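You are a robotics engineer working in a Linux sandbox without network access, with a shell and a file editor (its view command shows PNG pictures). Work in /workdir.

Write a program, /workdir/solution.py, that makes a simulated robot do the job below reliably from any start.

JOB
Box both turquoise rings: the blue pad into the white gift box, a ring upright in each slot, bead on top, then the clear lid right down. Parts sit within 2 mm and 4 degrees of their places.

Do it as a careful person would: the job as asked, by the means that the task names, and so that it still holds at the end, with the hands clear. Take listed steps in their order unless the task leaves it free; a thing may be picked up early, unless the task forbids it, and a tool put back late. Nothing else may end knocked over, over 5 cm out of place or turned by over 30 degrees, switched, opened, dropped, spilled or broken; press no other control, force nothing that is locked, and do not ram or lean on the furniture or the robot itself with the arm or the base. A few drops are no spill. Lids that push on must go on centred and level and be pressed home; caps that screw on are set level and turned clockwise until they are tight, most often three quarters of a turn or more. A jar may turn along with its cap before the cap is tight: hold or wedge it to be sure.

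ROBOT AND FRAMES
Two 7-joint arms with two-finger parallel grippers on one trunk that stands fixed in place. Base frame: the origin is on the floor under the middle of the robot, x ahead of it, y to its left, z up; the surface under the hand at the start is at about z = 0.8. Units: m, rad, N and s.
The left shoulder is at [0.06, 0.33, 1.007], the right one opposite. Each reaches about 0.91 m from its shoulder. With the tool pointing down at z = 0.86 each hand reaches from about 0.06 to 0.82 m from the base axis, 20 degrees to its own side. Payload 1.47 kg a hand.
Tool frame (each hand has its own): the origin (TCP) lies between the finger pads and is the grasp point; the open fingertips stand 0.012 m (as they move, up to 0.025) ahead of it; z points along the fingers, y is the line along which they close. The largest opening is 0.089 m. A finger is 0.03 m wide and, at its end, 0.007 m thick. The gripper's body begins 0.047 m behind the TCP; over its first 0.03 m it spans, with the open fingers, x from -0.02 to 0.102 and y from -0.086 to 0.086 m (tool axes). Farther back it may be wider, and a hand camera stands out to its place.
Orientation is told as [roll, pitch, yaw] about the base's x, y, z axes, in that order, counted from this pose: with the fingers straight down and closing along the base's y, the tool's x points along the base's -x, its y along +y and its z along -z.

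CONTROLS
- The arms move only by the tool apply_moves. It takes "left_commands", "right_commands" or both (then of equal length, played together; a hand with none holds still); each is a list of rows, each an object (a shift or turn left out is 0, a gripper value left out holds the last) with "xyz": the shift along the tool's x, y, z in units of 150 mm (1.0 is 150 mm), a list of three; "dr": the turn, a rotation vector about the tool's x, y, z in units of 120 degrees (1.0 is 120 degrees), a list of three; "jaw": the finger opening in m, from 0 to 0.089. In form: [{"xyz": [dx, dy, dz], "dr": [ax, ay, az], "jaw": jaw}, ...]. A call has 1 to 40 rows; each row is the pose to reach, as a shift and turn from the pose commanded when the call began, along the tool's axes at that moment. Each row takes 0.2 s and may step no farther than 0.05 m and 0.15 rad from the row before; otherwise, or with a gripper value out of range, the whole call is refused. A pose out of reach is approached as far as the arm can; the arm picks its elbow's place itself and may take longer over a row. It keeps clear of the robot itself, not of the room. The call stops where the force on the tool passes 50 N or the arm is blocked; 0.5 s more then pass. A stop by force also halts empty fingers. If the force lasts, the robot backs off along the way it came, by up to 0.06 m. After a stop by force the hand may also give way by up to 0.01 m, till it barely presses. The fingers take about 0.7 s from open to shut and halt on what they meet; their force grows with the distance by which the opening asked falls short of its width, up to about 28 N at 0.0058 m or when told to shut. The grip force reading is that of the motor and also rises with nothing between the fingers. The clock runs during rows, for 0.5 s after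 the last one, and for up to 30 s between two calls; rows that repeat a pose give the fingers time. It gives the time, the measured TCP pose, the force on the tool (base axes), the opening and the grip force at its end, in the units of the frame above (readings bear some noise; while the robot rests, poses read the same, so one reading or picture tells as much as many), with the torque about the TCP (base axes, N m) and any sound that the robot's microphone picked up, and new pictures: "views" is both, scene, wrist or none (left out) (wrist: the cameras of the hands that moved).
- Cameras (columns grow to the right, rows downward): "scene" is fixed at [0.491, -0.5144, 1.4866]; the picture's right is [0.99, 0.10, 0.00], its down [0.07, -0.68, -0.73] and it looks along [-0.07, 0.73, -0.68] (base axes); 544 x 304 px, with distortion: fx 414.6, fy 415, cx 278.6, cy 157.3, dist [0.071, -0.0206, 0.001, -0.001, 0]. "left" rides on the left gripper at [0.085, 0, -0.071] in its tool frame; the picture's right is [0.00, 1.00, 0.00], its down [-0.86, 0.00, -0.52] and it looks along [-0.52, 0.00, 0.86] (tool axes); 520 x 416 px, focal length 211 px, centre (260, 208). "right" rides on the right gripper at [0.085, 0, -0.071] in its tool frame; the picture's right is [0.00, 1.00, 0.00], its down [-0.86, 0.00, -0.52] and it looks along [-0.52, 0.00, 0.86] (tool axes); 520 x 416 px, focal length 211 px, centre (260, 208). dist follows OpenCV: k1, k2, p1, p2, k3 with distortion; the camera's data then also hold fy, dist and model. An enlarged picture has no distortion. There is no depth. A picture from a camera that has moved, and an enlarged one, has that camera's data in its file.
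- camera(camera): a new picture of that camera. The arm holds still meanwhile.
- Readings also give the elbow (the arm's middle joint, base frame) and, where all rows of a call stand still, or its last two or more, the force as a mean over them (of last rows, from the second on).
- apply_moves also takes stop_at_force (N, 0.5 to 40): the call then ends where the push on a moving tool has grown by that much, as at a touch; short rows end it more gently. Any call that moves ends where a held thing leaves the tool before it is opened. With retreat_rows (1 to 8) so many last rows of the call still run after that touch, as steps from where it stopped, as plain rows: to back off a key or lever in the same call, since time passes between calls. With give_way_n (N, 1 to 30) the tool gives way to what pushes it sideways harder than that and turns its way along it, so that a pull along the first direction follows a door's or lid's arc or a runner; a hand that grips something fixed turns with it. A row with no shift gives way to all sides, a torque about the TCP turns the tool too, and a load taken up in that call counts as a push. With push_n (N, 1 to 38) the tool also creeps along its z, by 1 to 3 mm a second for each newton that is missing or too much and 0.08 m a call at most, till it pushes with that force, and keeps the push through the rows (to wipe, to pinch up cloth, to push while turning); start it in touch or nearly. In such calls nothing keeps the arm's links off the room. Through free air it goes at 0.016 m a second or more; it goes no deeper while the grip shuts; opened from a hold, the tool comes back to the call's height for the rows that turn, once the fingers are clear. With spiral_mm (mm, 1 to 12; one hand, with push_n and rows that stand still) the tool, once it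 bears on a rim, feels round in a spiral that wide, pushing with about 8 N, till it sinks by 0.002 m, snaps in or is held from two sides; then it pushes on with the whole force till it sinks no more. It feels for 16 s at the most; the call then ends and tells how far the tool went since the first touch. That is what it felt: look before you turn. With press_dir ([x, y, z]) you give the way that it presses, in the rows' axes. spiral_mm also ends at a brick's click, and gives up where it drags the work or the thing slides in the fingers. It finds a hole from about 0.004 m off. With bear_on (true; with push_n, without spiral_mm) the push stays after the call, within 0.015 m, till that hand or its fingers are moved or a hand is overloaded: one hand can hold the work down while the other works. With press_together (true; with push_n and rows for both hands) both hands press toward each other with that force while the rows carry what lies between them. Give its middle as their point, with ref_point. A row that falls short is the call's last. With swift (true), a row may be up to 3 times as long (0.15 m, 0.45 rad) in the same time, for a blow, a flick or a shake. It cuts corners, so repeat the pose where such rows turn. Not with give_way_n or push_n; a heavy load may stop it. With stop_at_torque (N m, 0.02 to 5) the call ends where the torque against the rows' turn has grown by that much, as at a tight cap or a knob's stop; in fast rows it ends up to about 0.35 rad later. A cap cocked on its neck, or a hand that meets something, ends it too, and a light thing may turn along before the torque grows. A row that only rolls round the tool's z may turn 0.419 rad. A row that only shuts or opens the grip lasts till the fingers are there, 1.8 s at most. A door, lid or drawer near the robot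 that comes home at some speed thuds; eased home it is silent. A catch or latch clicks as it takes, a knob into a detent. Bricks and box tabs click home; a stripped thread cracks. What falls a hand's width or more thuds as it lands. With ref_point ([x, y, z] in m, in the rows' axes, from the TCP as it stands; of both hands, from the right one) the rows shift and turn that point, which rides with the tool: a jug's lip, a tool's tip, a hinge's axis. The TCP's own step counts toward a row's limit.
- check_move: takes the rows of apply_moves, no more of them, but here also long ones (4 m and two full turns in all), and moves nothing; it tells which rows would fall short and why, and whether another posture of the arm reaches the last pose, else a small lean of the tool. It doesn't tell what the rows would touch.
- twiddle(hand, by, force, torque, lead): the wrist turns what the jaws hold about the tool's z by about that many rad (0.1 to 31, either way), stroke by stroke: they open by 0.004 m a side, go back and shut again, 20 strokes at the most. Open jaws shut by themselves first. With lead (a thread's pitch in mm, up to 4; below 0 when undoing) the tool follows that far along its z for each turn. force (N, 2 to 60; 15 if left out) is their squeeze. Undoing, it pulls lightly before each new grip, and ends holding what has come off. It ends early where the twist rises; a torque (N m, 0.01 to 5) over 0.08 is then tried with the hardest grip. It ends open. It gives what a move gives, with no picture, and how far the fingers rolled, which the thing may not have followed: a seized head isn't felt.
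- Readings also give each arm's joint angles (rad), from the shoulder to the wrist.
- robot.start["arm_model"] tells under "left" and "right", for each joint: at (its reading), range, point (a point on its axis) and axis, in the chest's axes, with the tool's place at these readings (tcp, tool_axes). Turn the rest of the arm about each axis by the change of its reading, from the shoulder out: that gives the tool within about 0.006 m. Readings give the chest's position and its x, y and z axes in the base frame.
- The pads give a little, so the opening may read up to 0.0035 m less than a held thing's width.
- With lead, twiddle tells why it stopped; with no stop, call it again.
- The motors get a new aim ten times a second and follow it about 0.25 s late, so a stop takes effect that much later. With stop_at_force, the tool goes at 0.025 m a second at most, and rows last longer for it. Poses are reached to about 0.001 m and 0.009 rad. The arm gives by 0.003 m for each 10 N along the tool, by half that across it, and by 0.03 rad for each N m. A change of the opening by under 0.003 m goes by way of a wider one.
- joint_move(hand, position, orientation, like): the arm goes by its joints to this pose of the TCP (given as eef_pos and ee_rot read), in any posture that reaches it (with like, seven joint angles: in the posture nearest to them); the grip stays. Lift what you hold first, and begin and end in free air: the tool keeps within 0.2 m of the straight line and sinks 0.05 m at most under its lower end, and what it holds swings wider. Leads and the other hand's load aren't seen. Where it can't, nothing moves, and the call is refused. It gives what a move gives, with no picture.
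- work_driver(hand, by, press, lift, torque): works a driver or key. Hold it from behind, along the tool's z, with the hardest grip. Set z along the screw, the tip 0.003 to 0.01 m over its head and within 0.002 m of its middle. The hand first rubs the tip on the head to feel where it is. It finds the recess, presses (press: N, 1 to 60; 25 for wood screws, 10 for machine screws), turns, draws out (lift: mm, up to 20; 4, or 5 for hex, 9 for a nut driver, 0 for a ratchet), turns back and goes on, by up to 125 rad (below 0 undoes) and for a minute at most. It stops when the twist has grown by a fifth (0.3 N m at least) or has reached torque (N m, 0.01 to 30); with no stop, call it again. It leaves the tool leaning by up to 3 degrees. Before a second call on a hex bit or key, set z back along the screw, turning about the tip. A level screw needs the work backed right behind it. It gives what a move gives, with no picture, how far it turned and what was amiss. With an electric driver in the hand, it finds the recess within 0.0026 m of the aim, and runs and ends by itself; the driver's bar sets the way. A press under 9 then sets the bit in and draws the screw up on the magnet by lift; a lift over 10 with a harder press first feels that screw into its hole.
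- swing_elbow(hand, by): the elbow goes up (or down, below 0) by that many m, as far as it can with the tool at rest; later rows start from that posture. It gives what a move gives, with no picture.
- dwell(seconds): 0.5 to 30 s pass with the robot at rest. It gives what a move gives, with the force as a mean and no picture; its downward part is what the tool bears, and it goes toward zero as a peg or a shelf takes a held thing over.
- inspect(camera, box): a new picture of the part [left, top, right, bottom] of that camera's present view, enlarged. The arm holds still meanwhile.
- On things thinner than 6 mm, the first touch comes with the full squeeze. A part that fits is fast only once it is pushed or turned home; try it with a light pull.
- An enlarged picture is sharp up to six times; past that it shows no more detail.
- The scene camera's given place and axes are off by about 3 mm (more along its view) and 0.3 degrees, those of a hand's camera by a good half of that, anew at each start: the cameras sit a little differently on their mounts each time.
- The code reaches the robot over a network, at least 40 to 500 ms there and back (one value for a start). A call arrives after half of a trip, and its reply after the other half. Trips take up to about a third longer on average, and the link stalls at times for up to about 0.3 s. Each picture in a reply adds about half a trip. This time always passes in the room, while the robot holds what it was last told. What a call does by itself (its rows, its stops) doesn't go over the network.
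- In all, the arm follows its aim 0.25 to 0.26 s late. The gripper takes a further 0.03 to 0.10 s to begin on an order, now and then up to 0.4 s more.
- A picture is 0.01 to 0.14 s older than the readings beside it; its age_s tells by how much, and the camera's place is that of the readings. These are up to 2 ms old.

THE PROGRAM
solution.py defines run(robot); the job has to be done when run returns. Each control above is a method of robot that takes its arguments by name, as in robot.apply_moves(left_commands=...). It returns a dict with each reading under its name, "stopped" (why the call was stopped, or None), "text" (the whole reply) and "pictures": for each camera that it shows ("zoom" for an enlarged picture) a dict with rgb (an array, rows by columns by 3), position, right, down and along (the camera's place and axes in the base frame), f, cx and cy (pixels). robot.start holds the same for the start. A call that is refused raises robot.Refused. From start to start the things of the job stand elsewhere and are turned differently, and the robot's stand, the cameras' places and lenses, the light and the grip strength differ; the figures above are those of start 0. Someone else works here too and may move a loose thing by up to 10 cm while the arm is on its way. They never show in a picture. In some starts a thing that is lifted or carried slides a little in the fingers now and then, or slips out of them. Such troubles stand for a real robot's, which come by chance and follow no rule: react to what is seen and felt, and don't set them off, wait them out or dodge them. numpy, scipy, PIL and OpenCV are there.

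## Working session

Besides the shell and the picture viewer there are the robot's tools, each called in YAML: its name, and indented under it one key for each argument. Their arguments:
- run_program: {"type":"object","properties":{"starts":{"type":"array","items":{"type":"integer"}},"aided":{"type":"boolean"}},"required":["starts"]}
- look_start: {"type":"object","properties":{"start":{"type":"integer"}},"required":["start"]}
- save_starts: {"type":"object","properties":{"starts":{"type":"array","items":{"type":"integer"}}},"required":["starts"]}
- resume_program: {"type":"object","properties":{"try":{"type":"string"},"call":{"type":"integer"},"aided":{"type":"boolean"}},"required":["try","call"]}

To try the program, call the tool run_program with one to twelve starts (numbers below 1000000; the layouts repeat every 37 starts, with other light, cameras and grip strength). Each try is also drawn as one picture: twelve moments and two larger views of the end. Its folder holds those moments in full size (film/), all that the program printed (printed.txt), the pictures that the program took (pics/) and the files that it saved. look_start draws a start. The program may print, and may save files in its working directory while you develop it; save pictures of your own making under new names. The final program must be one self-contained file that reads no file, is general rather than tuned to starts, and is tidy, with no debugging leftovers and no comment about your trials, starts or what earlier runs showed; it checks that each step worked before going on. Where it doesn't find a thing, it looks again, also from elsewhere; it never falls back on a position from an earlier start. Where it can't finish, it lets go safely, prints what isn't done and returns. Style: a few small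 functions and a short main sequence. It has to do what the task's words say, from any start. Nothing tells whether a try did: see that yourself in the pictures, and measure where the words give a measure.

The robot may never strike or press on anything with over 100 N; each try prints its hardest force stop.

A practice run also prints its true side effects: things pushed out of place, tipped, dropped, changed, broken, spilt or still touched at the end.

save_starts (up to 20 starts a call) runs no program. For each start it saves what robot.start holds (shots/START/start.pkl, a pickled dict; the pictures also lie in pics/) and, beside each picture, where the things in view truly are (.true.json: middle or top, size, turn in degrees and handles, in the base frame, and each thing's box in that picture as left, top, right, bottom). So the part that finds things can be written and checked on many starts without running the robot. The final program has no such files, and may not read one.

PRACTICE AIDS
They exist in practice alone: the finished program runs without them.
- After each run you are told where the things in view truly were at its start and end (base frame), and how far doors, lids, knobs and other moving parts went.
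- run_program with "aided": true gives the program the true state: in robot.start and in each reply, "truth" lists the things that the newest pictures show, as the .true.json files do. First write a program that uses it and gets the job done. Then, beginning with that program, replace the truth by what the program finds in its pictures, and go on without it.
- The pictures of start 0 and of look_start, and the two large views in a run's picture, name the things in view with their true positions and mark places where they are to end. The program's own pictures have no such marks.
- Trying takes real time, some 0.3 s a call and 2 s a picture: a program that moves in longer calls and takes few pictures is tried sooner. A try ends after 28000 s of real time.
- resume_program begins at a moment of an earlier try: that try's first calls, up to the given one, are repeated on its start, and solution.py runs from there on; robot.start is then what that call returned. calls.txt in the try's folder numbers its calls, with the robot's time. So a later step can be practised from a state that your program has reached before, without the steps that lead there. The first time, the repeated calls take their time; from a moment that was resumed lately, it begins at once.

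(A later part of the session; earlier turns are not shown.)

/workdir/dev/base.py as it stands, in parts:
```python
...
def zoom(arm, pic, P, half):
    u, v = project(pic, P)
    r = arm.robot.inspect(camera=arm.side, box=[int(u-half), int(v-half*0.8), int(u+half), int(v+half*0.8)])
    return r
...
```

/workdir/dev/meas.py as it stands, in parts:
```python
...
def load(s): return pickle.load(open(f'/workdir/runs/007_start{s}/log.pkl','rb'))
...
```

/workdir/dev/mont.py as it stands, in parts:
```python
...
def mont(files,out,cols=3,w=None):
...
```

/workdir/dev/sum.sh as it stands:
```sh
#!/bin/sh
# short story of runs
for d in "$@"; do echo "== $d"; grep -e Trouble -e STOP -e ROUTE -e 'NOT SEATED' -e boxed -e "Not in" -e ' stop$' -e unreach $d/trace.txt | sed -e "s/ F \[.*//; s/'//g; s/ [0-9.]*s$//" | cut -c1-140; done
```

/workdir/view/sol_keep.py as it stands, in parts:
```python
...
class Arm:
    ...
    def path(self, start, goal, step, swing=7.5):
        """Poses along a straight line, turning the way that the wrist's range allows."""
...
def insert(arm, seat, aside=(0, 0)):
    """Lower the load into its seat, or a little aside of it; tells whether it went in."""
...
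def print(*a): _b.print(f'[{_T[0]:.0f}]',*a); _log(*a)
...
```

resume_program:
  try: "016_start7"
  call: 169

```text
start 7: the program ran to its end; ended at 283 s after 6 calls; force stops 0; side effects: none; picture: runs/017_start7/film.png
truly, at the start (base frame, m): gift box middle [0.612, 0.043, 0.809], turned 78.0 degrees; slotted pad middle [0.488, 0.0, 0.81], turned -112.0 degrees; turquoise ring middle [0.416, -0.017, 0.813], turned 129.0 degrees; turquoise ring middle [0.583, -0.034, 0.813], turned 26.0 degrees; clear lid middle [0.564, -0.165, 0.817], turned 143.0 degrees; drying cloth middle [0.551, 0.203, 0.801]; ring holder middle [0.47, -0.067, 0.809], turned -90.0 degrees; side nippers middle [0.476, -0.444, 0.806], turned 92.0 degrees; side nippers handle middle [0.514, -0.449, 0.806], turned to 25.0 degrees (shut 25.0, open 0.0)
truly, at the end (base frame, m): gift box middle [0.612, 0.044, 0.809], turned 77.0 degrees; slotted pad middle [0.611, 0.044, 0.814], turned -104.0 degrees; turquoise ring middle [0.601, 0.047, 0.826], turned 76.0 degrees; turquoise ring middle [0.622, 0.042, 0.826], turned 74.0 degrees; clear lid middle [0.612, 0.044, 0.829], turned 167.0 degrees; drying cloth middle [0.551, 0.203, 0.801]; ring holder middle [0.47, -0.067, 0.809], turned -90.0 degrees; buffing block middle [0.796, -0.164, 0.824]; wooden block middle [0.806, -0.174, 0.808], turned -86.0 degrees; lamp plug middle [0.938, 0.07, 0.973], turned -90.0 degrees; lamp cord middle [0.933, -0.242, 0.816]; funnel middle [0.75, 0.45, 0.862], turned -90.0 degrees
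truly, parts that move: side nippers handle turns from 25 (shut) to 0 (open) degrees: 25 at the start, 25 to 25 on the way, 25 at the end; round-nose pliers handle turns from 18 (shut) to 0 (open) degrees: 18.3 at the start, 18.3 to 18.3 on the way, 18.3 at the end
43, -2.421] | left_elbow: [-0.0406, 0.439, 1.2636] | right_eef_pos: [0.6088, 0.0438, 0.8679] | right_ee_rot: [-0.002, 0.07, -1.794] | right_force: [-0.2, 0.0, 0.3] | right_mean force: [0.08, 0.05, 0.25] | right_ft_torque: [-0.03, 0.0, -0.02] | right_opening: 0.0665 | right_gripper_force: 0.1 | right_joint angles: [3.042, -1.201, -1.796, 1.227, -1.126, 1.431, -0.283] | right_elbow: [0.34, -0.3064, 1.1022] | right joints allow a turn about the tool's z of: [3.316, -2.793] | chest position: [0.0001, -0.0001, 1.007] | chest axes: [[1.0, 0.0, 0.0], [0.0, 1.0, 0.0], [0.0, 0.0, 1.0]]
miss [-0.3  -1.3  -4.38] [ 0.68 -0.    0.06]
t: 281.8 | left_eef_pos: [0.3599, 0.3015, 1.0488] | left_ee_rot: [-0.004, 0.002, 0.351] | left_force: [0.3, -0.2, -0.2] | left_mean force: [-0.08, 0.04, -0.17] | left_ft_torque: [0.01, -0.01, 0.02] | left_opening: 0.088 | left_gripper_force: 0.2 | left_joint angles: [0.665, -0.684, -0.414, 2.344, -0.255, 1.443, -2.421] | left_elbow: [-0.0406, 0.439, 1.2636] | right_eef_pos: [0.6091, 0.0451, 0.8729] | right_ee_rot: [0.012, 0.07, -1.792] | right_force: [-0.2, 0.3, -0.1] | right_mean force: [0.06, 0.24, 0.08] | right_ft_torque: [0.04, 0.03, -0.01] | right_opening: 0.0665 | right_gripper_force: 0.0 | right_joint angles: [3.044, -1.19, -1.794, 1.227, -1.129, 1.431, -0.278] | right_elbow: [0.3388, -0.3084, 1.1065] | right joints allow a turn about the tool's z of: [3.316, -2.793] | chest position: [0.0001, -0.0001, 1.007] | chest axes: [[1.0, 0.0, 0.0], [0.0, 1.0, 0.0], [0.0, 0.0, 1.0]]
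miss [0.   0.   0.62] [-0.11  0.   -0.06]
t: 283.0 | left_eef_pos: [0.3599, 0.3015, 1.0489] | left_ee_rot: [-0.004, 0.002, 0.351] | left_force: [-0.4, -0.4, 0.9] | left_mean force: [-0.03, -0.12, 0.15] | left_ft_torque: [-0.01, 0.01, -0.03] | left_opening: 0.088 | left_gripper_force: 0.0 | left_joint angles: [0.665, -0.684, -0.414, 2.344, -0.255, 1.443, -2.421] | left_elbow: [-0.0406, 0.439, 1.2636] | right_eef_pos: [0.6091, 0.0451, 0.8729] | right_ee_rot: [0.01, 0.07, -1.792] | right_force: [0.4, -0.1, -0.2] | right_mean force: [-0.05, 0.0, -0.18] | right_ft_torque: [-0.03, 0.0, 0.0] | right_opening: 0.0665 | right_gripper_force: 0.0 | right_joint angles: [3.044, -1.19, -1.794, 1.227, -1.129, 1.431, -0.278] | right_elbow: [0.3388, -0.3084, 1.1065] | right joints allow a turn about the tool's z of: [3.316, -2.793] | chest position: [0.0001, -0.0001, 1.007] | chest axes: [[1.0, 0.0, 0.0], [0.0, 1.0, 0.0], [0.0, 0.0, 1.0]]
miss [0.   0.   0.62] [ 0.    0.   -0.06]
```

```bash
cd /workdir && cp view/sol_keep.py solution.py; cut -c1-1300 runs/017_start7/printed.txt | head -40; python3 - <<'E'
import pickle,glob
s=pickle.load(open(sorted(glob.glob('shots/*/start.pkl'))[0],'rb'))
for side in ('left','right'):
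    print(side,[j['range'] for j in (s['arm_model'][side]['joints'] if 'joints' in s['arm_model'][side] else [])] or s['arm_model'][side])
E
```

```text
t: 278.8
left_eef_pos: [0.3599, 0.3015, 1.0489]
left_ee_rot: [-0.004, 0.002, 0.351]
left_force: [0.1, 0.7, 1.1]
left_mean force: [-0.08, -0.13, -0.12]
left_ft_torque: [0.03, 0.02, -0.03]
left_opening: 0.088
left_gripper_force: 0.1
left_joint angles: [0.665, -0.684, -0.414, 2.344, -0.255, 1.443, -2.421]
left_elbow: [-0.0406, 0.439, 1.2636]
right_eef_pos: [0.6091, 0.0451, 0.8584]
right_ee_rot: [0.01, 0.07, -1.793]
right_force: [0.2, 0.5, 0.1]
right_mean force: [0.06, 0.14, 0.26]
right_ft_torque: [-0.01, 0.0, 0.03]
right_opening: 0.0665
right_gripper_force: 0.1
right_joint angles: [3.04, -1.208, -1.806, 1.244, -1.143, 1.408, -0.271]
right_elbow: [0.3422, -0.3063, 1.0965]
right joints allow a turn about the tool's z of: [3.316, -2.793]
chest position: [0.0001, -0.0001, 1.007]
chest axes: [[1.0, 0.0, 0.0], [0.0, 1.0, 0.0], [0.0, 0.0, 1.0]]
goal [609.1   45.1  872.28] 584.7596259273521 137.10104898487074
every row is in reach
t: 280.7 | left_eef_pos: [0.3599, 0.3015, 1.0488] | left_ee_rot: [-0.004, 0.002, 0.351] | left_force: [0.4, 0.6, 0.3] | left_mean force: [-0.17, 0.13, -0.19] | left_ft_torque: [0.01, 0.01, -0.01] | left_opening: 0.088 | left_gripper_force: 0.0 | left_joint angles: [0.665, -0.684, -0.414, 2.344, -0.255, 1.443, -2.421] | left_elbow: [-0.0406, 0.439, 1.2636] | right_eef_pos: [0.6088, 0.0438, 0.8679] | right_ee_rot: [-0.002, 0.07, -1.794] | right_force: [-0.2, 0.0, 0.3] | right_mean force: [0.08, 0.05, 0.25] | right_ft_torque: [-0.03, 0.0, -0.02] | right_opening: 0.0665 | right_gripper_force: 0.1 | right_joint angles: [3.042, -1.201, -1.796, 1.227, -1.126, 1.431, -0.283] | right_elbow: [0.34, -0.3064, 1.1022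] | right joints allow a turn about the tool's z of: [3.316, -2.793] | chest position: [0.0001, -0.0001, 1.007] | chest axes: [[1.0, 0.0, 0.0], [0.0, 1.0, 0.0], [0.0, 0.0, 1.0]]
miss [-0.3  -1.3  -4.38] [ 0.68 -0.    0.06]
t: 281.8 | left_eef_pos: [0.3599, 0.3015, 1.0488] | left_ee_rot: [-0.004, 0.002, 0.351] | left_force: [0.3, -0.2, -0.2] | left_mean force: [-0.08, 0.04, -0.17] | left_ft_torque: [0.01, -0.01, 0.02] | left_opening: 0.088 | left_gripper_force: 0.2 | left_joint angles: [0.665, -0.684, -0.414, 2.344, -0.255, 1.443, -2.421] | left_elbow: [-0.0406, 0.439, 1.2636] | right_eef_pos: [0.6091, 0.0451, 0.8729] | right_ee_rot: [0.012, 0.07, -1.792] | right_force: [-0.2, 0.3, -0.1] | right_mean force: [0.06, 0.24, 0.08] | right_ft_torque: [0.04, 0.03, -0.01] | right_opening: 0.0665 | right_gripper_force: 0.0 | right_joint angles: [3.044, -1.19, -1.794, 1.227, -1.129, 1.431, -0.278] | right_elbow: [0.3388, -0.3084, 1.1065] | right joints allow a turn about the tool's z of: [3.316, -2.793] | chest position: [0.0001, -0.0001, 1.007] | chest axes: [[1.0, 0.0, 0.0], [0.0, 1.0, 0.0], [0.0, 0.0, 1.0]]
miss [0.   0.   0.62] [-0.11  0.   -0.06]
t: 283.0 | left_eef_pos: [0.3599, 0.3015, 1.0489] | left_ee_rot: [-0.004, 0.002, 0.351] | left_force: [-0.4, -0.4, 0.9] | left_mean force: [-0.03, -0.12, 0.15] | left_ft_torque: [-0.01, 0.01, -0.03] | left_opening: 0.088 | left_gripper_force: 0.0 | left_joint angles: [0.665, -0.684, -0.414, 2.344, -0.255, 1.443, -2.421] | left_elbow: [-0.0406, 0.439, 1.2636] | right_eef_pos: [0.6091, 0.0451, 0.8729] | right_ee_rot: [0.01, 0.07, -1.792] | right_force: [0.4, -0.1, -0.2] | right_mean force: [-0.05, 0.0, -0.18] | right_ft_torque: [-0.03, 0.0, 0.0] | right_opening: 0.0665 | right_gripper_force: 0.0 | right_joint angles: [3.044, -1.19, -1.794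, 1.227, -1.129, 1.431, -0.278] | right_elbow: [0.3388, -0.3084, 1.1065] | right joints allow a turn about the tool's z of: [3.316, -2.793] | chest position: [0.0001, -0.0001, 1.007] | chest axes: [[1.0, 0.0, 0.0], [0.0, 1.0, 0.0], [0.0, 0.0, 1.0]]
miss [0.   0.   0.62] [ 0.    0.   -0.06]
left {'at': [0.61523, -0.49567, -0.29077, 2.22913, -0.1391, 1.39225, -2.75884], 'range': [[-3.05433, 3.05433], [-2.02458, 2.05949], [-3.05433, 3.05433], [-0.05236, 3.15905], [-3.05433, 3.05433], [-1.65806, 3.10669], [-3.05433, 3.05433]], 'point': [[0.06, 0.33, 0.0], [0.06, 0.33, 0.0], [-0.0538, 0.4104, 0.2577], [-0.009, 0.3972, 0.2817], [0.3203, 0.2762, 0.2963], [0.3203, 0.2762, 0.2963], [0.3908, 0.2478, 0.1993]], 'axis': [[0.0, 0.0, -1.0], [0.5771, 0.8166, 0.0], [0.3884, -0.2745, -0.8796], [0.3469, 0.9279, -0.1364], [-0.9129, 0.3674, 0.1777], [0.3734, 0.9277, 0.0], [0.0001, 0.0, 1.0]], 'slides': [False, False, False, False, False, False, False], 'tcp': [0.3908, 0.2478, 0.0495], 'tool_axes': [[-1.0, -0.0001, 0.0001], [-0.0001, 1.0, 0.0], [-0.0001, 0.0, -1.0]]}
right {'at': [1.11509, -0.51941, -0.43947, 2.10766, -0.21328, 1.51285, -2.4014], 'range': [[-3.05433, 3.05433], [-2.02458, 2.05949], [-3.05433, 3.05433], [-0.05236, 3.15905], [-3.05433, 3.05433], [-1.65806, 3.10669], [-3.05433, 3.05433]], 'point': [[0.06, -0.33, 0.0], [0.06, -0.33, 0.0], [-0.004, -0.4606, 0.2544], [0.0342, -0.4334, 0.2779], [0.301, -0.2119, 0.3337], [0.301, -0.2119, 0.3337], [0.3571, -0.1607, 0.2367]], 'axis': [[0.0, 0.0, 1.0], [-0.898, 0.44, 0.0], [-0.2184, -0.4457, 0.8681], [-0.6501, 0.7299, 0.2112], [0.7371, 0.6733, -0.0579], [-0.6745, 0.7383, -0.0002], [0.0002, -0.0001, -1.0]], 'slides': [False, False, False, False, False, False, False], 'tcp': [0.3571, -0.1607, 0.0869], 'tool_axes': [[-1.0, 0.0, -0.0002], [0.0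, 1.0, -0.0001], [0.0002, -0.0001, -1.0]]}
```

```bash
cd /workdir && grep -l -e unreach runs/*/trace.txt | wc -l; grep -c unreach runs/01[3-6]*/trace.txt; grep -l "did not get where" runs/*/trace.txt; for s in 5 11 6; do dev/sum.sh runs/016_start$s; done
```

```text
4
runs/015_start13/trace.txt:1
runs/015_start22/trace.txt:0
runs/015_start5/trace.txt:0
runs/015_start9/trace.txt:2
runs/016_start1/trace.txt:0
runs/016_start11/trace.txt:3
runs/016_start2/trace.txt:1
runs/016_start4/trace.txt:0
runs/016_start5/trace.txt:0
runs/016_start6/trace.txt:0
runs/016_start7/trace.txt:0
runs/016_start8/trace.txt:0
runs/016_start7/trace.txt
== runs/016_start5
[54] ROUTE pad left to box cost 8.0 w 45 gc 0.0 open 53 [(tw134 ln4 st419), (tw25 ln3 st588)]
[89] ROUTE first ring left to pad cost 76.6 w 15 gc 55 open 23 [(tw124 ln4 st475), (tw115 ln22 st610)]
[105]   STOP stopped in row 3 (left hand): the held thing left the tool; the commanded pose is now the measured one 9.4 [510.7  -8.3 859.3] 
[105] Trouble: the left hand was stopped on its way
[139] ROUTE second ring left to pad cost 3.1 w 11 gc 0.0 open 19 [(tw99 ln5 st498), (tw24 ln4 st581)]
[174]    feel [-0.11 -0.03  2.66]
[203] ROUTE first ring left to None cost 100.7 w 19.6 gc 14 open 27.6 [(tw104 ln0 st451), (tw120 ln0 st513)]
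[236]    feel [ 0.4  -0.03  2.17]
[253] ROUTE first ring right to ring holder cost 86.3 w 15 gc 27 open 23 [(tw124 ln51 st453), (tw47 ln30 st357)]
[298]    feel [-0.28 -0.42  0.07]
[314] ROUTE first ring left to pad cost 20.2 w 11 gc 0.0 open 19 [(tw121 ln4 st490), (tw26 ln4 st590)]
[345]    feel [ 0.3  -0.    2.64]
[378] ROUTE lid left to box cost 4.3 w 58 gc 0.0 open 66 [(tw131 ln3 st578), (tw25 ln3 st590)]
[408]    feel [ 0.41 -0.74  1.73]
[425] Both rings are boxed.
== runs/016_start11
[84] ROUTE pad left to box cost 20.1 w 45 gc 4.0 open 53 [(tw153 ln15 st585), (tw206 ln15 st597)]
[102]   STOP stopped in row 7 (left hand): the held thing left the tool; the commanded pose is now the measured one 40.300000000000004 [711.
[102] Trouble: the left hand was stopped on its way
[144] ROUTE pad right to box cost 20.1 w 45 gc 4.0 open 53 [(tw169 ln16 st602), (tw118 ln15 st566)]
[216] ROUTE second ring right to pad cost 3.5 w 11 gc 0.0 open 19 [(tw187 ln0 st569), (tw120 ln0 st592)]
[256]    feel [0.59 0.22 2.43]
[278]   unreachable right [(tw32 ln10 st500), (tw118 ln9 st587)]
[278] ROUTE first ring right to pad cost 21.3 w 11 gc 0.0 open 19 [(tw213 ln9 st420), (tw118 ln9 st587)]
[326]    feel [-0.09 -0.07  2.57]
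[356]   unreachable right [(tw69 ln3 st523), (tw29 ln3 st585)]
[356]   unreachable right [(tw159 ln3 st546), (tw29 ln3 st585)]
[356] ROUTE lid right to box cost 3.7 w 58 gc 0.0 open 66 [(tw69 ln4 st535), (tw209 ln3 st585)]
[388]    feel [0.15 0.36 3.37]
[400]    feel [0.27 0.04 3.06]
[410]    feel [-0.27 -0.25  2.41]
[428]    feel [0.31 0.96 2.82]
[450] Both rings are boxed.
== runs/016_start6
[76] ROUTE pad left to box cost 13.0 w 45 gc 0.0 open 53 [(tw187 ln7 st461), (tw178 ln8 st581)]
[90] Trouble: the fingers did not get round the pad
[110] ROUTE pad left to box cost 13.0 w 45 gc 0.0 open 53 [(tw7 ln7 st531), (tw178 ln8 st581)]
[188] ROUTE second ring left to pad cost 6.7 w 11 gc 0.0 open 19 [(tw199 ln10 st507), (tw177 ln9 st573)]
[232]    feel [0.38 0.08 3.16]
[266] ROUTE first ring left to pad cost 21.4 w 11 gc 0.0 open 19 [(tw138 ln9 st534), (tw179 ln9 st572)]
[312]    feel [ 0.51 -0.63  2.68]
[380] ROUTE lid right to box cost 13.1 w 58 gc 0.0 open 66 [(tw204 ln24 st575), (tw145 ln23 st593)]
[444] Both rings are boxed.
```

```bash
cd /workdir && for s in 1 2 4 8; do dev/sum.sh runs/016_start$s; done; grep -B8 -A8 'did not get round' runs/016_start6/trace.txt | cut -c1-200
```

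```text
== runs/016_start1
[60] ROUTE pad left to box cost 2.0 w 45 gc 0.0 open 53 [(tw105 ln0 st348), (tw58 ln0 st511)]
[106] ROUTE first ring left to pad cost 1.7 w 11 gc 0.0 open 19 [(tw28 ln0 st535), (tw59 ln0 st520)]
[159]    feel [ 0.54 -0.55  1.8 ]
[168] ROUTE second ring left to pad cost 17.1 w 11 gc 0.0 open 19 [(tw29 ln0 st394), (tw58 ln0 st503)]
[206]    feel [-0.3   0.3   2.83]
[246] ROUTE lid left to box cost 1.0 w 58 gc 0.0 open 66 [(tw74 ln0 st493), (tw58 ln0 st511)]
[289]    feel [ 1.04 -0.69  6.35]
[306] Both rings are boxed.
== runs/016_start2
[68] ROUTE pad left to box cost 1.9 w 45 gc 0.0 open 53 [(tw107 ln0 st464), (tw94 ln0 st587)]
[90]    feel [ 0.11 -0.21  7.57]
[101] ROUTE first ring left to pad cost 5.9 w 11 gc 3.0 open 19 [(tw61 ln0 st490), (tw94 ln0 st580)]
[136]    feel [ 0.36 -0.36  2.03]
[153] ROUTE second ring right to pad cost 16.3 w 11 gc 0.0 open 19 [(tw148 ln0 st363), (tw146 ln0 st562)]
[185]    feel [0.48 0.35 2.7 ]
[210]   unreachable right [(tw97 ln0 st440), (tw58 ln0 st556)]
[210] ROUTE lid right to box cost 0.8 w 58 gc 0.0 open 66 [(tw97 ln0 st440), (tw148 ln0 st556)]
[241]    feel [0.19 0.38 1.82]
[262] Both rings are boxed.
== runs/016_start4
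[68] ROUTE pad right to box cost 5.6 w 45 gc 0.0 open 53 [(tw147 ln8 st582), (tw113 ln8 st480)]
[114] ROUTE first ring right to pad cost 0.6 w 11 gc 0.0 open 19 [(tw127 ln0 st504), (tw113 ln0 st505)]
[145]    feel [1.14 0.32 2.5 ]
[153] ROUTE second ring right to pad cost 15.9 w 11 gc 0.0 open 19 [(tw94 ln0 st485), (tw115 ln0 st487)]
[201]    feel [-0.15  0.58  2.75]
[225] ROUTE lid right to box cost 0.7 w 58 gc 0.0 open 66 [(tw70 ln0 st395), (tw113 ln0 st495)]
[250]    feel [-0.21  0.65  1.8 ]
[270] Both rings are boxed.
== runs/016_start8
[64] ROUTE pad left to box cost 1.4 w 45 gc 0.0 open 53 [(tw98 ln0 st413), (tw69 ln0 st569)]
[97] ROUTE first ring left to pad cost 0.6 w 11 gc 0.0 open 19 [(tw92 ln0 st452), (tw70 ln0 st580)]
[128]    feel [ 0.68 -0.15  2.86]
[135] ROUTE second ring left to pad cost 15.1 w 11 gc 0.0 open 19 [(tw89 ln0 st516), (tw69 ln0 st561)]
[164]    feel [ 0.47 -0.29  3.88]
[195] ROUTE lid right to box cost 8.6 w 58 gc 0.0 open 66 [(tw161 ln15 st592), (tw83 ln16 st551)]
[226]    feel [0.43 0.27 1.56]
[228]    feel [0.5 0.2 4.9]
[246] Both rings are boxed.
[33]   fit ring [585.27 -33.82 809.74] yaw 103.3 tilt 0.0 [585.27 -33.82 822.54] q 0.89 1.9s
[41]   fit ring [510.35 -98.64 809.78] yaw 156.0 tilt 0.0 [510.35 -98.64 822.58] q 0.94 2.0s
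[58] cal left True [ 82.32  -1.6  -66.02]
[66]   fit pad [590.69 129.39 799.84] yaw -13.6 tilt 0.4 q 0.89 2 2.0s
[76]   fit box [695.05  63.04 800.16] yaw 65.9 tilt 0.0 q 0.83 2 1.0s
[76] ROUTE pad left to box cost 13.0 w 45 gc 0.0 open 53 ['(tw187 ln7 st461)', '(tw178 ln8 st581)'] 0.0s
[84]   fit pad [590.17 129.63 799.1 ] yaw -13.4 tilt 0.4 q 1.0 1 0.1s
[90]    feel [ 0.72 -0.01  2.05] F [-0.5  0.5  0.4] 
[90] Trouble: the fingers did not get round the pad
[99]   fit pad [590.53 129.38 799.39] yaw -13.5 tilt 0.7 q 0.88 2 2.0s
[110]   fit box [695.04  63.01 800.26] yaw 65.8 tilt 0.0 q 0.85 2 1.1s
[110] ROUTE pad left to box cost 13.0 w 45 gc 0.0 open 53 ['(tw7 ln7 st531)', '(tw178 ln8 st581)'] 0.0s
[118]   fit pad [591.36 129.38 799.06] yaw -13.4 tilt 0.3 q 1.0 1 0.1s
[124]    feel [-1.34 -0.33  0.46] F [ 0.2 -0.2  0. ] 
[125]    feel [-1.04 -0.33 -0.44] F [ 0.2 -0.2 -0.2] 
[128]    settle [ 0.26 -0.33  0.86] 0.43
[130]  took pad 45.199999999999996
```

```bash
cd /workdir && sed -n '/\[356\] ROUTE lid/,$p' runs/016_start11/trace.txt | cut -c1-200; sed -n '/\[246\] ROUTE lid/,$p' runs/016_start1/trace.txt | cut -c1-200; grep -B3 -A6 '7.57' runs/016_start2/trace.txt | cut -c1-200
```

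```text
[356] ROUTE lid right to box cost 3.7 w 58 gc 0.0 open 66 ['(tw69 ln4 st535)', '(tw209 ln3 st585)'] 0.1s
[365]   fit lid [ 645.59 -200.04  799.67] yaw 32.8 tilt 0.4 q 0.95 1 0.1s
[370]    feel [-0.54  0.05 -0.19] F [ 0.1 -1.3 -0.2] 
[372]    feel [ 0.36 -0.55 -0.59] F [-0.5  0.4 -0.1] 
[372]    settle [ 0.36 -0.55 -0.59] 0.29
[374]  took lid 57.9
[381]   in hand [-1.72 -2.66 -4.86] [-3.94  2.42 -1.46] q 0.66 open 57.9
[381]   fit box [674.85 -67.07 800.31] yaw 83.4 tilt 0.0 q 0.92 1 0.7s
[388]    feel [0.15 0.36 3.37] F [0.1 0.1 0.3] stop
[392]   in hand [-0.02  0.03 -0.01] [0.03 0.04 0.01] q 0.66 open 57.9
[392]   fit box [675.03 -67.26 800.3 ] yaw 83.3 tilt 0.0 q 0.89 1 0.7s
[400]    feel [0.27 0.04 3.06] F [-0.1 -0.8  0.8] stop
[403]   in hand [0.82 4.18 1.88] [ 5.55 -3.43  1.54] q 0.64 open 57.9
[403]   fit box [674.72 -67.37 800.3 ] yaw 83.6 tilt 0.0 q 0.9 1 0.7s
[410]    feel [-0.27 -0.25  2.41] F [0.6 0.5 0.6] stop
[414]   in hand [ 0.85 -1.2  -3.29] [ 0.84  0.68 -0.26] q 0.92 open 57.9
[414]   fit box [674.97 -67.21 800.3 ] yaw 83.4 tilt 0.0 q 0.92 1 0.7s
[421]    feel [ 0.61  0.76 -0.28] F [-0.8 -0.3  0.2] 
[425]    settle [ 0.11 -0.34 -0.38] 0.25
[428]    feel [0.31 0.96 2.82] F [-0.3 -0.4  0.2] stop
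[430]    feel [0.8 1.  4.4] F [-0.9 -1.1  6.6] 
[440]   fit box [676.61 -66.09 800.28] yaw 83.3 tilt 0.0 q 0.84 2 1.0s
[440]   fit lid [676.8  -65.81 811.78] yaw -96.8 tilt 0.5 q 0.86 2 1.8s
[440] SEATED lid [-0.3   0.16 -0.3 ] [-0.45  0.08 -0.05]
[450] Both rings are boxed.
[246] ROUTE lid left to box cost 1.0 w 58 gc 0.0 open 66 ['(tw74 ln0 st493)', '(tw58 ln0 st511)'] 0.0s
[251]   fit lid [494.16 -29.3  799.52] yaw 34.5 tilt 0.1 q 1.0 1 0.1s
[256]    feel [-0.16 -0.09  0.85] F [0.7 0.5 0. ] 
[258]    feel [-1.26  0.41  0.65] F [-0.1  0.4 -0.4] 
[261]    settle [-0.26 -0.19  1.35] 0.23
[263]  took lid 57.9
[267]   in hand [ 0.15  0.07 -0.16] [0.03 0.02 0.07] q 0.97 open 57.9
[267]   fit box [616.64 168.19 800.31] yaw 43.3 tilt 0.0 q 0.86 1 0.8s
[273]    feel [-0.96 -0.09 -0.05] F [-0.5  0.7 -0.9] 
[284]    settle [-0.46 -0.19 -0.05] 0.05
[287]    feel [ 1.44 -0.69  1.35] F [ 0.2 -0.3  0.7] 
[289]    feel [ 1.04 -0.69  6.35] F [0.1 0.2 1.8] stop
[298]   fit box [617.46 167.37 800.24] yaw 43.3 tilt 0.0 q 0.75 2 1.0s
[298]   fit lid [617.88 167.56 811.6 ] yaw 43.2 tilt 0.3 q 0.95 2 1.7s
[298] SEATED lid [ 0.44 -0.15 -0.44] [-0.24 -0.08 -0.07]
[306] Both rings are boxed.
[84]   fit box [609.11 -32.25 800.3 ] yaw 60.6 tilt 0.0 q 0.94 1 0.1s
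[88]    feel [ 0.01 -0.31  0.17] F [0.2 0.3 0.1] 
[88]    settle [ 0.01 -0.31  0.17] 0.2
[90]    feel [ 0.11 -0.21  7.57] F [ 0.  -0.1 -0.9] stop
[93]    feel [0.31 0.09 0.87] F [ 0.3 -0.4  0.2] 
[101]   fit box [608.88 -32.73 800.18] yaw 60.4 tilt 0.1 q 0.85 2 0.9s
[101]   fit pad [609.22 -32.71 803.63] yaw 60.6 tilt 0.1 q 0.86 2 1.7s
[101] SEATED pad [ 0.18 -0.29 -0.36] [-0.12 -0.02  0.27]
[101] ROUTE first ring left to pad cost 5.9 w 11 gc 3.0 open 19 ['(tw61 ln0 st490)', '(tw94 ln0 st580)'] 0.3s
[111]    feel [ 0.02 -0.66  0.24] F [-0.2  0.3  0.5] 
--
[132]    settle [-0.24 -0.26  0.23] 0.25
[136]    feel [ 0.36 -0.36  2.03] F [ 0.7 -0.3  1.2] stop
[144]   fit pad [608.97 -32.83 803.86] yaw 60.9 tilt 0.0 q 0.9 2 1.8s
[144]   fit ring [599.99 -27.57 822.46] yaw 60.3 tilt 0.0 [599.99 -27.57 835.26] q 0.97 1.9s
[144] SEATED first ring [ 0.22 -0.04  0.31] [ 0.    0.   -0.57]
[153] ROUTE second ring right to pad cost 16.3 w 11 gc 0.0 open 19 ['(tw148 ln0 st363)', '(tw146 ln0 st562)'] 1.0s
[161]    feel [-0.08 -0.47 -0.56] F [-0.9 -0.2  0.3] 
[163]    feel [-0.28 -0.87 -0.16] F [-0.4 -0.5  0.2] 
[164]    settle [-0.18  0.23 -0.06] 0.2
[166]  took second ring 10.6
```

```bash
cd /workdir && python3 - <<'E'
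import glob,re,numpy as np
for f in sorted(glob.glob('runs/01*/trace.txt')):
    last=''
    for l in open(f):
        if 'took' in l: last=l.split('took')[1].strip()[:16]
        if 'in hand' in l:
            v=[np.array(x.split(),float) for x in re.findall(r'\[([^\]]*)\]',l)[1:]]
            q=float(l.split(' q ')[1].split()[0])
            if np.abs(v[0]).max()>1.2 or np.abs(v[1]).max()>2.5 or q<.78: print(f[5:-10],last,l.strip()[:90])
E
ls runs/016_start11/ | grep held
```

```text
015_start13 pad 44.6 [146]   in hand [-1.29  0.16 -8.47] [0.31 2.36 0.32] q 0.95 open 44.6
015_start13 first ring 10.6 [246]   in hand [-1.07  2.16 -0.54] [ 7.87  3.11 -3.07] q 0.92 open 10.6
015_start22 second ring 15.4 [225]   in hand [-0.95  2.47  1.83] [-5.21  4.36  5.85] q 0.7 open 15.4
015_start22 second ring 15.4 [235]   in hand [-0.32 -0.45  0.22] [-3.8   1.73 -1.74] q 0.83 open 15.4
016_start11 lid 57.9 [381]   in hand [-1.72 -2.66 -4.86] [-3.94  2.42 -1.46] q 0.66 open 57.9
016_start11 lid 57.9 [392]   in hand [-0.02  0.03 -0.01] [0.03 0.04 0.01] q 0.66 open 57.9
016_start11 lid 57.9 [403]   in hand [0.82 4.18 1.88] [ 5.55 -3.43  1.54] q 0.64 open 57.9
016_start11 lid 57.9 [414]   in hand [ 0.85 -1.2  -3.29] [ 0.84  0.68 -0.26] q 0.92 open 57.9
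016_start7 first ring 15.2 [211]   in hand [-0.28 -1.59 -2.27] [ 0.17  1.22 -2.51] q 0.84 open 15.2
ov016_held.jpg
ov023_held.jpg
ov031_held.jpg
ov041_held.jpg
ov043_held.jpg
ov045_held.jpg
ov047_held.jpg
```

```bash
cd /workdir && grep -h -B1 'SEATED.*ring' runs/01[3-6]*/trace.txt | grep -v '^--' | paste - - | sed -e 's/.* q \([0-9.]*\) [0-9.]*s/q \1/' | cut -c1-120; cat dev/dbg.py; ls dev; ls runs/016_start11/pics | head -20
```

```text
q 0.89	[281] SEATED first ring [-0.01  0.42  0.26] [12.2   3.86  1.03]
q 0.87	[363] SEATED first ring [0.06 0.17 0.09] [-0.   -0.    0.84]
q 0.88	[372] SEATED second ring [0.17 0.03 0.22] [-0.   -0.    1.11]
q 0.81	[157] SEATED first ring [0.44 0.18 0.37] [-0.   -0.    1.13]
q 0.98	[199] SEATED first ring [0.41 0.06 0.36] [ 0.   -0.    0.35]
q 0.84	[206] NOT SEATED second ring [0.65 0.04 0.46] [10.24 -7.12 -0.38]
q 0.83	[316] SEATED first ring [0.47 0.09 0.47] [-7.94 -3.99  0.87]
q 0.85	[325] SEATED second ring [0.26 0.45 1.  ] [-0.   -0.   -0.39]
q 0.86	[169] SEATED first ring [0.44 0.06 0.65] [ 0.01  0.   -3.71]
q 0.9	[339] SEATED first ring [0.46 0.64 0.61] [ 0.    0.   -4.08]
q 0.95	[349] SEATED second ring [ 0.1  -0.12  0.31] [ 0.   -0.    0.54]
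q 0.86	[168] SEATED first ring [0.45 0.27 0.4 ] [ 0.    0.   -0.26]
q 0.86	[214] SEATED first ring [0.33 0.37 0.71] [-0.   -0.    5.21]
q 0.95	[224] SEATED second ring [-0.29  0.04  0.37] [-0.    0.    3.13]
q 0.97	[266] SEATED second ring [-0.38 -0.1   0.25] [0.   0.   0.52]
q 0.92	[336] SEATED second ring [-0.09 -0.76  0.85] [ 0.01  0.   -3.18]
q 0.87	[346] SEATED first ring [-0.14  0.26  0.2 ] [ 0.09 -0.04 -0.98]
q 0.97	[144] SEATED first ring [ 0.22 -0.04  0.31] [ 0.    0.   -0.57]
q 0.94	[193] SEATED first ring [ 0.11 -0.02  0.32] [-0.03  0.02 -3.48]
q 0.9	[200] SEATED second ring [ 0.28 -0.22  0.32] [-0.   -0.    3.02]
q 0.91	[153] SEATED first ring [-0.02 -0.22  0.23] [ 0.01 -0.01  4.59]
q 0.91	[209] SEATED first ring [-0.05 -0.01  0.21] [ 0.01 -0.01  4.36]
q 0.91	[217] SEATED second ring [-0.37 -0.58 -0.15] [ 0.   -0.    1.95]
q 0.96	[183] SEATED second ring [ 0.5  -0.09  0.21] [-0.    0.    2.06]
q 0.93	[353] SEATED second ring [-0.42  0.13  0.3 ] [-0.    0.   -3.77]
q 0.89	[360] SEATED first ring [ 0.53 -0.    0.03] [0.05 0.06 2.17]
q 0.98	[241] SEATED second ring [0.55 0.29 0.42] [ 0.   0.  -0.6]
q 0.86	[321] SEATED second ring [0.73 0.1  0.18] [-0.    0.    0.18]
q 0.9	[330] SEATED first ring [-0.53 -0.14  0.17] [ 0.    0.   -1.83]
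q 0.94	[141] SEATED first ring [0.14 0.41 0.59] [-0.   -0.    5.93]
q 0.85	[189] NOT SEATED first ring [0.35 0.48 0.37] [ 0.02 -0.    7.1 ]
q 0.91	[229] SEATED first ring [0.3  0.35 0.41] [ 0.    0.   -0.44]
q 0.95	[238] SEATED second ring [-0.38 -0.3   0.03] [-0.    0.   -0.78]
q 0.84	[135] SEATED first ring [ 0.54 -0.09  0.27] [-0.    0.    0.61]
q 0.82	[172] SEATED first ring [0.64 0.03 0.35] [-0.    0.    1.55]
q 1.0	[181] SEATED second ring [-0.29 -0.21  0.31] [-0.    0.    1.04]


# ---- development helpers
import pickle
np.set_printoptions(precision=2,suppress=True,linewidth=170)
def desc(T): return f'{T[:3,3]} yaw {heading(T):.1f} tilt {tilt(T):.1f}'
def rel(T): return f'{T[:3,3]} {turn_of(T)}'
def overlay(view,shape,pose,covers=(),im=None,col=(0,0,255)):
    if im is None: im=np.ascontiguousarray(np.clip(view.rgb,0,255).astype(np.uint8)[:,:,::-1])
    for cue,loc,d in shape.outline(moved(inv(pose),view.eye),view):
        if not len(loc): continue
        P=moved(pose,loc); P=P[view.shows(P,view.covers+list(covers))]
        for p in view.project(P): cv2.circle(im,tuple(np.round(p*16).astype(int)),16,col,-1,cv2.LINE_AA,4)
    return im
_n=[0]
def show(tag,view,shape,pose,covers=()):
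    _n[0]+=1; cv2.imwrite(f'ov{_n[0]:03d}_{tag}.jpg',overlay(view,shape,pose,covers))
def truth_of(r,name):
    return [shift(t['centre'][0]*1000,t['centre'][1]*1000,800)@turn(z=t['yaw']) for t in r['truth'] if t['name']==name]
base.py
dbg.py
e5.py
e6.py
e7.py
e8.py
explore1.py
explore2.py
explore3.py
explore4.py
g1.py
m1.py
m2.py
m3.py
m4.py
m5.py
meas.py
mont.py
mounts.pkl
mounts2.pkl
off.py
sum.sh
t1.py
t2.py
t3.py
t4.py
t5.py
t8.py
trace.py
000_left.json
000_left.png
000_right.json
000_right.png
000_scene.json
000_scene.png
006_zoom.json
006_zoom.png
009_zoom.json
009_zoom.png
011_right.json
011_right.png
012_zoom.json
012_zoom.png
013_zoom.json
013_zoom.png
015_zoom.json
015_zoom.png
016_zoom.json
016_zoom.png
```

```bash
cd /workdir && ls runs/016_start4 runs/016_start1 | grep ov | tr '\n' ' '; cat dev/off.py; cat dev/mont.py
```

```text
ov001_pad.jpg ov002_holder.jpg ov003_box.jpg ov004_lid.jpg ov005_ring.jpg ov006_ring.jpg ov007_ring.jpg ov008_ring.jpg ov009_pad.jpg ov010_box.jpg ov011_pad.jpg ov012_held.jpg ov013_box.jpg ov014_box.jpg ov015_pad.jpg ov016_hover.jpg ov017_held.jpg ov018_pad.jpg ov019_pad.jpg ov020_ring.jpg ov021_ring.jpg ov022_hover.jpg ov023_held.jpg ov024_pad.jpg ov025_pad.jpg ov026_ring.jpg ov027_ring.jpg ov028_pad.jpg ov029_ring.jpg ov030_ring.jpg ov031_lid.jpg ov032_lid.jpg ov033_held.jpg ov034_box.jpg ov035_box.jpg ov036_lid.jpg ov001_pad.jpg ov002_holder.jpg ov003_box.jpg ov004_lid.jpg ov005_ring.jpg ov006_ring.jpg ov007_ring.jpg ov008_ring.jpg ov009_pad.jpg ov010_box.jpg ov011_pad.jpg ov012_held.jpg ov013_box.jpg ov014_box.jpg ov015_pad.jpg ov016_hover.jpg ov017_held.jpg ov018_pad.jpg ov019_pad.jpg ov020_ring.jpg ov021_ring.jpg ov022_hover.jpg ov023_held.jpg ov024_pad.jpg ov025_pad.jpg ov026_ring.jpg ov027_ring.jpg ov028_pad.jpg ov029_ring.jpg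 ov030_ring.jpg ov031_lid.jpg ov032_lid.jpg ov033_held.jpg ov034_box.jpg ov035_box.jpg ov036_lid.jpg import pickle,sys,time
exec(open('/workdir/src/a_geom.py').read()+open('/workdir/src/b_vision.py').read())
sys.path.insert(0,'/workdir/dev')
from mont import mont
np.set_printoptions(precision=2,suppress=True,linewidth=170)
def P4(p,R):
    T=np.eye(4);T[:3,:3]=R;T[:3,3]=np.array(p)*1000;return T
NOM=P4([0.085,0,-0.0706],Rotation.from_matrix(np.array([[0,1,0],[-0.856,0,-0.517],[-0.517,0,0.856]]).T).as_matrix())
def desc(T): return f'{T[:3,3]} yaw {heading(T):.1f} tilt {tilt(T):.1f}'
def overlay(view,shape,pose,covers=(),im=None,col=(0,0,255)):
    if im is None: im=np.ascontiguousarray(np.clip(view.rgb,0,255).astype(np.uint8)[:,:,::-1])
    for cue,loc,d in shape.outline(moved(inv(pose),view.eye),view):
        if not len(loc): continue
        P=moved(pose,loc); P=P[view.shows(P,view.covers+list(covers))]
        for p in view.project(P): cv2.circle(im,tuple(np.round(p*16).astype(int)),16,col,-1,cv2.LINE_AA,4)
    return im
import sys,cv2,numpy as np
def mont(files,out,cols=3,w=None):
    ims=[]
    for f in files:
        im=cv2.imread(f) if isinstance(f,str) else f
        if w: im=cv2.resize(im,(w,int(im.shape[0]*w/im.shape[1])),interpolation=cv2.INTER_AREA if w<im.shape[1] else cv2.INTER_CUBIC)
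        if isinstance(f,str): cv2.putText(im,f.split('/')[-1][:-4],(4,14),0,0.45,(0,0,255),1)
        ims.append(im)
    H=max(i.shape[0] for i in ims);W=max(i.shape[1] for i in ims)
    rows=(len(ims)+cols-1)//cols
    M=np.zeros((H*rows,W*cols,3),np.uint8)
    for k,i in enumerate(ims): M[k//cols*H:k//cols*H+i.shape[0],k%cols*W:k%cols*W+i.shape[1]]=i
    cv2.imwrite(out,M)
if __name__=='__main__':
    mont(sys.argv[4:],sys.argv[1],int(sys.argv[2]),int(sys.argv[3]) or None)
```

```bash
cd /workdir && python3 dev/mont.py view/a.png 2 600 runs/016_start1/ov026_ring.jpg runs/016_start1/ov027_ring.jpg runs/016_start4/ov020_ring.jpg runs/016_start4/ov021_ring.jpg
```

```text
(no output)
```

View /workdir/view/a.png

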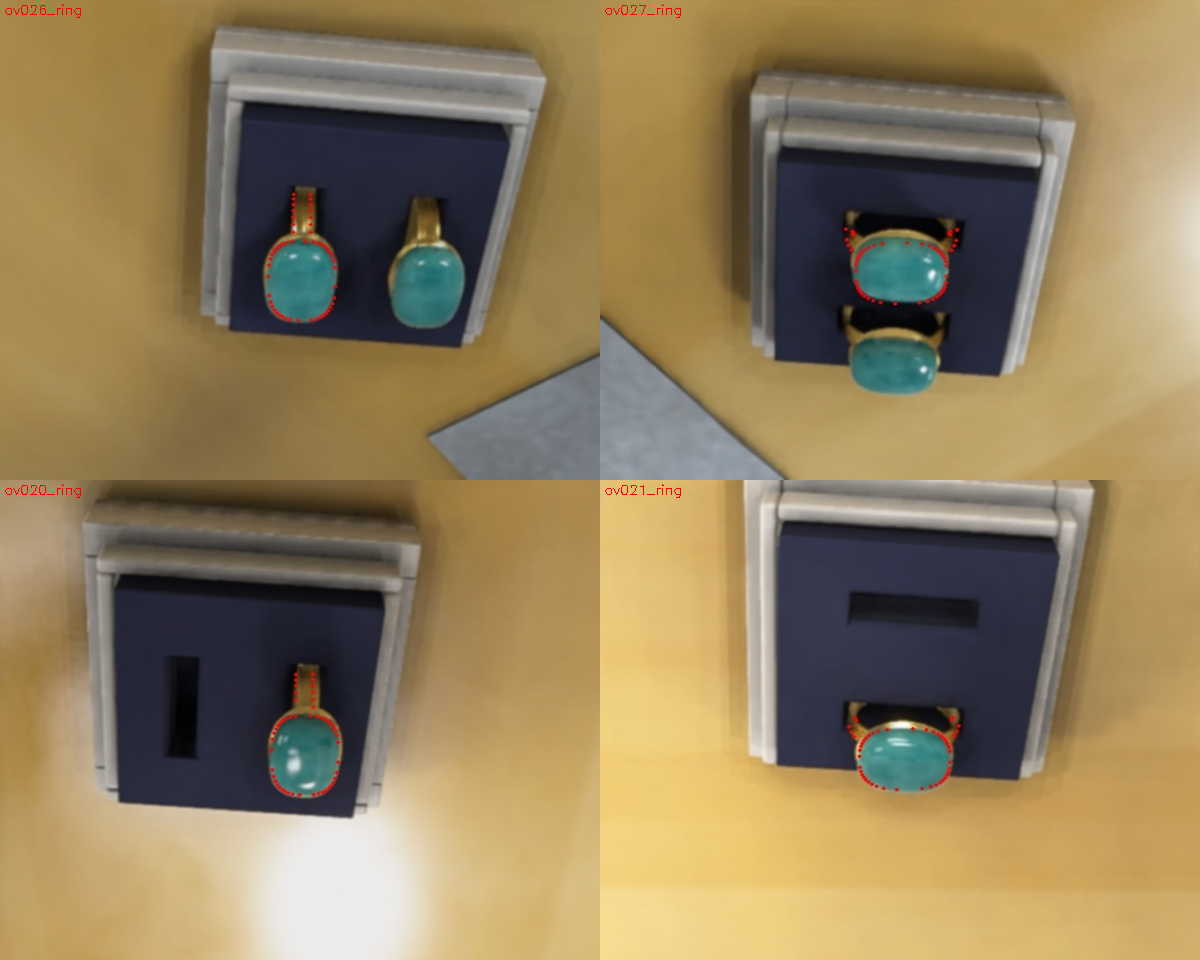

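```bash
cd /workdir && python3 - <<'E'
import cv2,glob,json,numpy as np,sys
sys.path.insert(0,'dev')
from mont import mont
ims=[]
for d in ['016_start4','016_start1','016_start8','016_start2']:
    for f in sorted(glob.glob(f'runs/{d}/pics/*zoom.png')):
        im=cv2.imread(f); b,g,r=[im[...,i].astype(float) for i in range(3)]
        m=((np.minimum(g,b)-r)/(g+20)>0.1)&(g>45)&(g>.75*b)
        n,lab,st,c=cv2.connectedComponentsWithStats(m.astype(np.uint8))
        if n>1:
            k=1+st[1:,4].argmax()
            if st[k,4]>3500:
                x,y=c[k].astype(int); s=int(np.sqrt(st[k,4])*1.7)
                p=cv2.copyMakeBorder(im,s,s,s,s,0)[y-s//3:y+2*s-s//3,x:x+2*s] if y-s//3>=0 else None
                if p is not None:
                    p=cv2.resize(p,(300,300),interpolation=cv2.INTER_CUBIC); cv2.putText(p,d[-2:]+f[-13:-9],(3,14),0,.5,(0,0,255)); ims.append(p)
print(len(ims)); mont(ims[:20],'view/a.png',5)
E
```

```text
55
```

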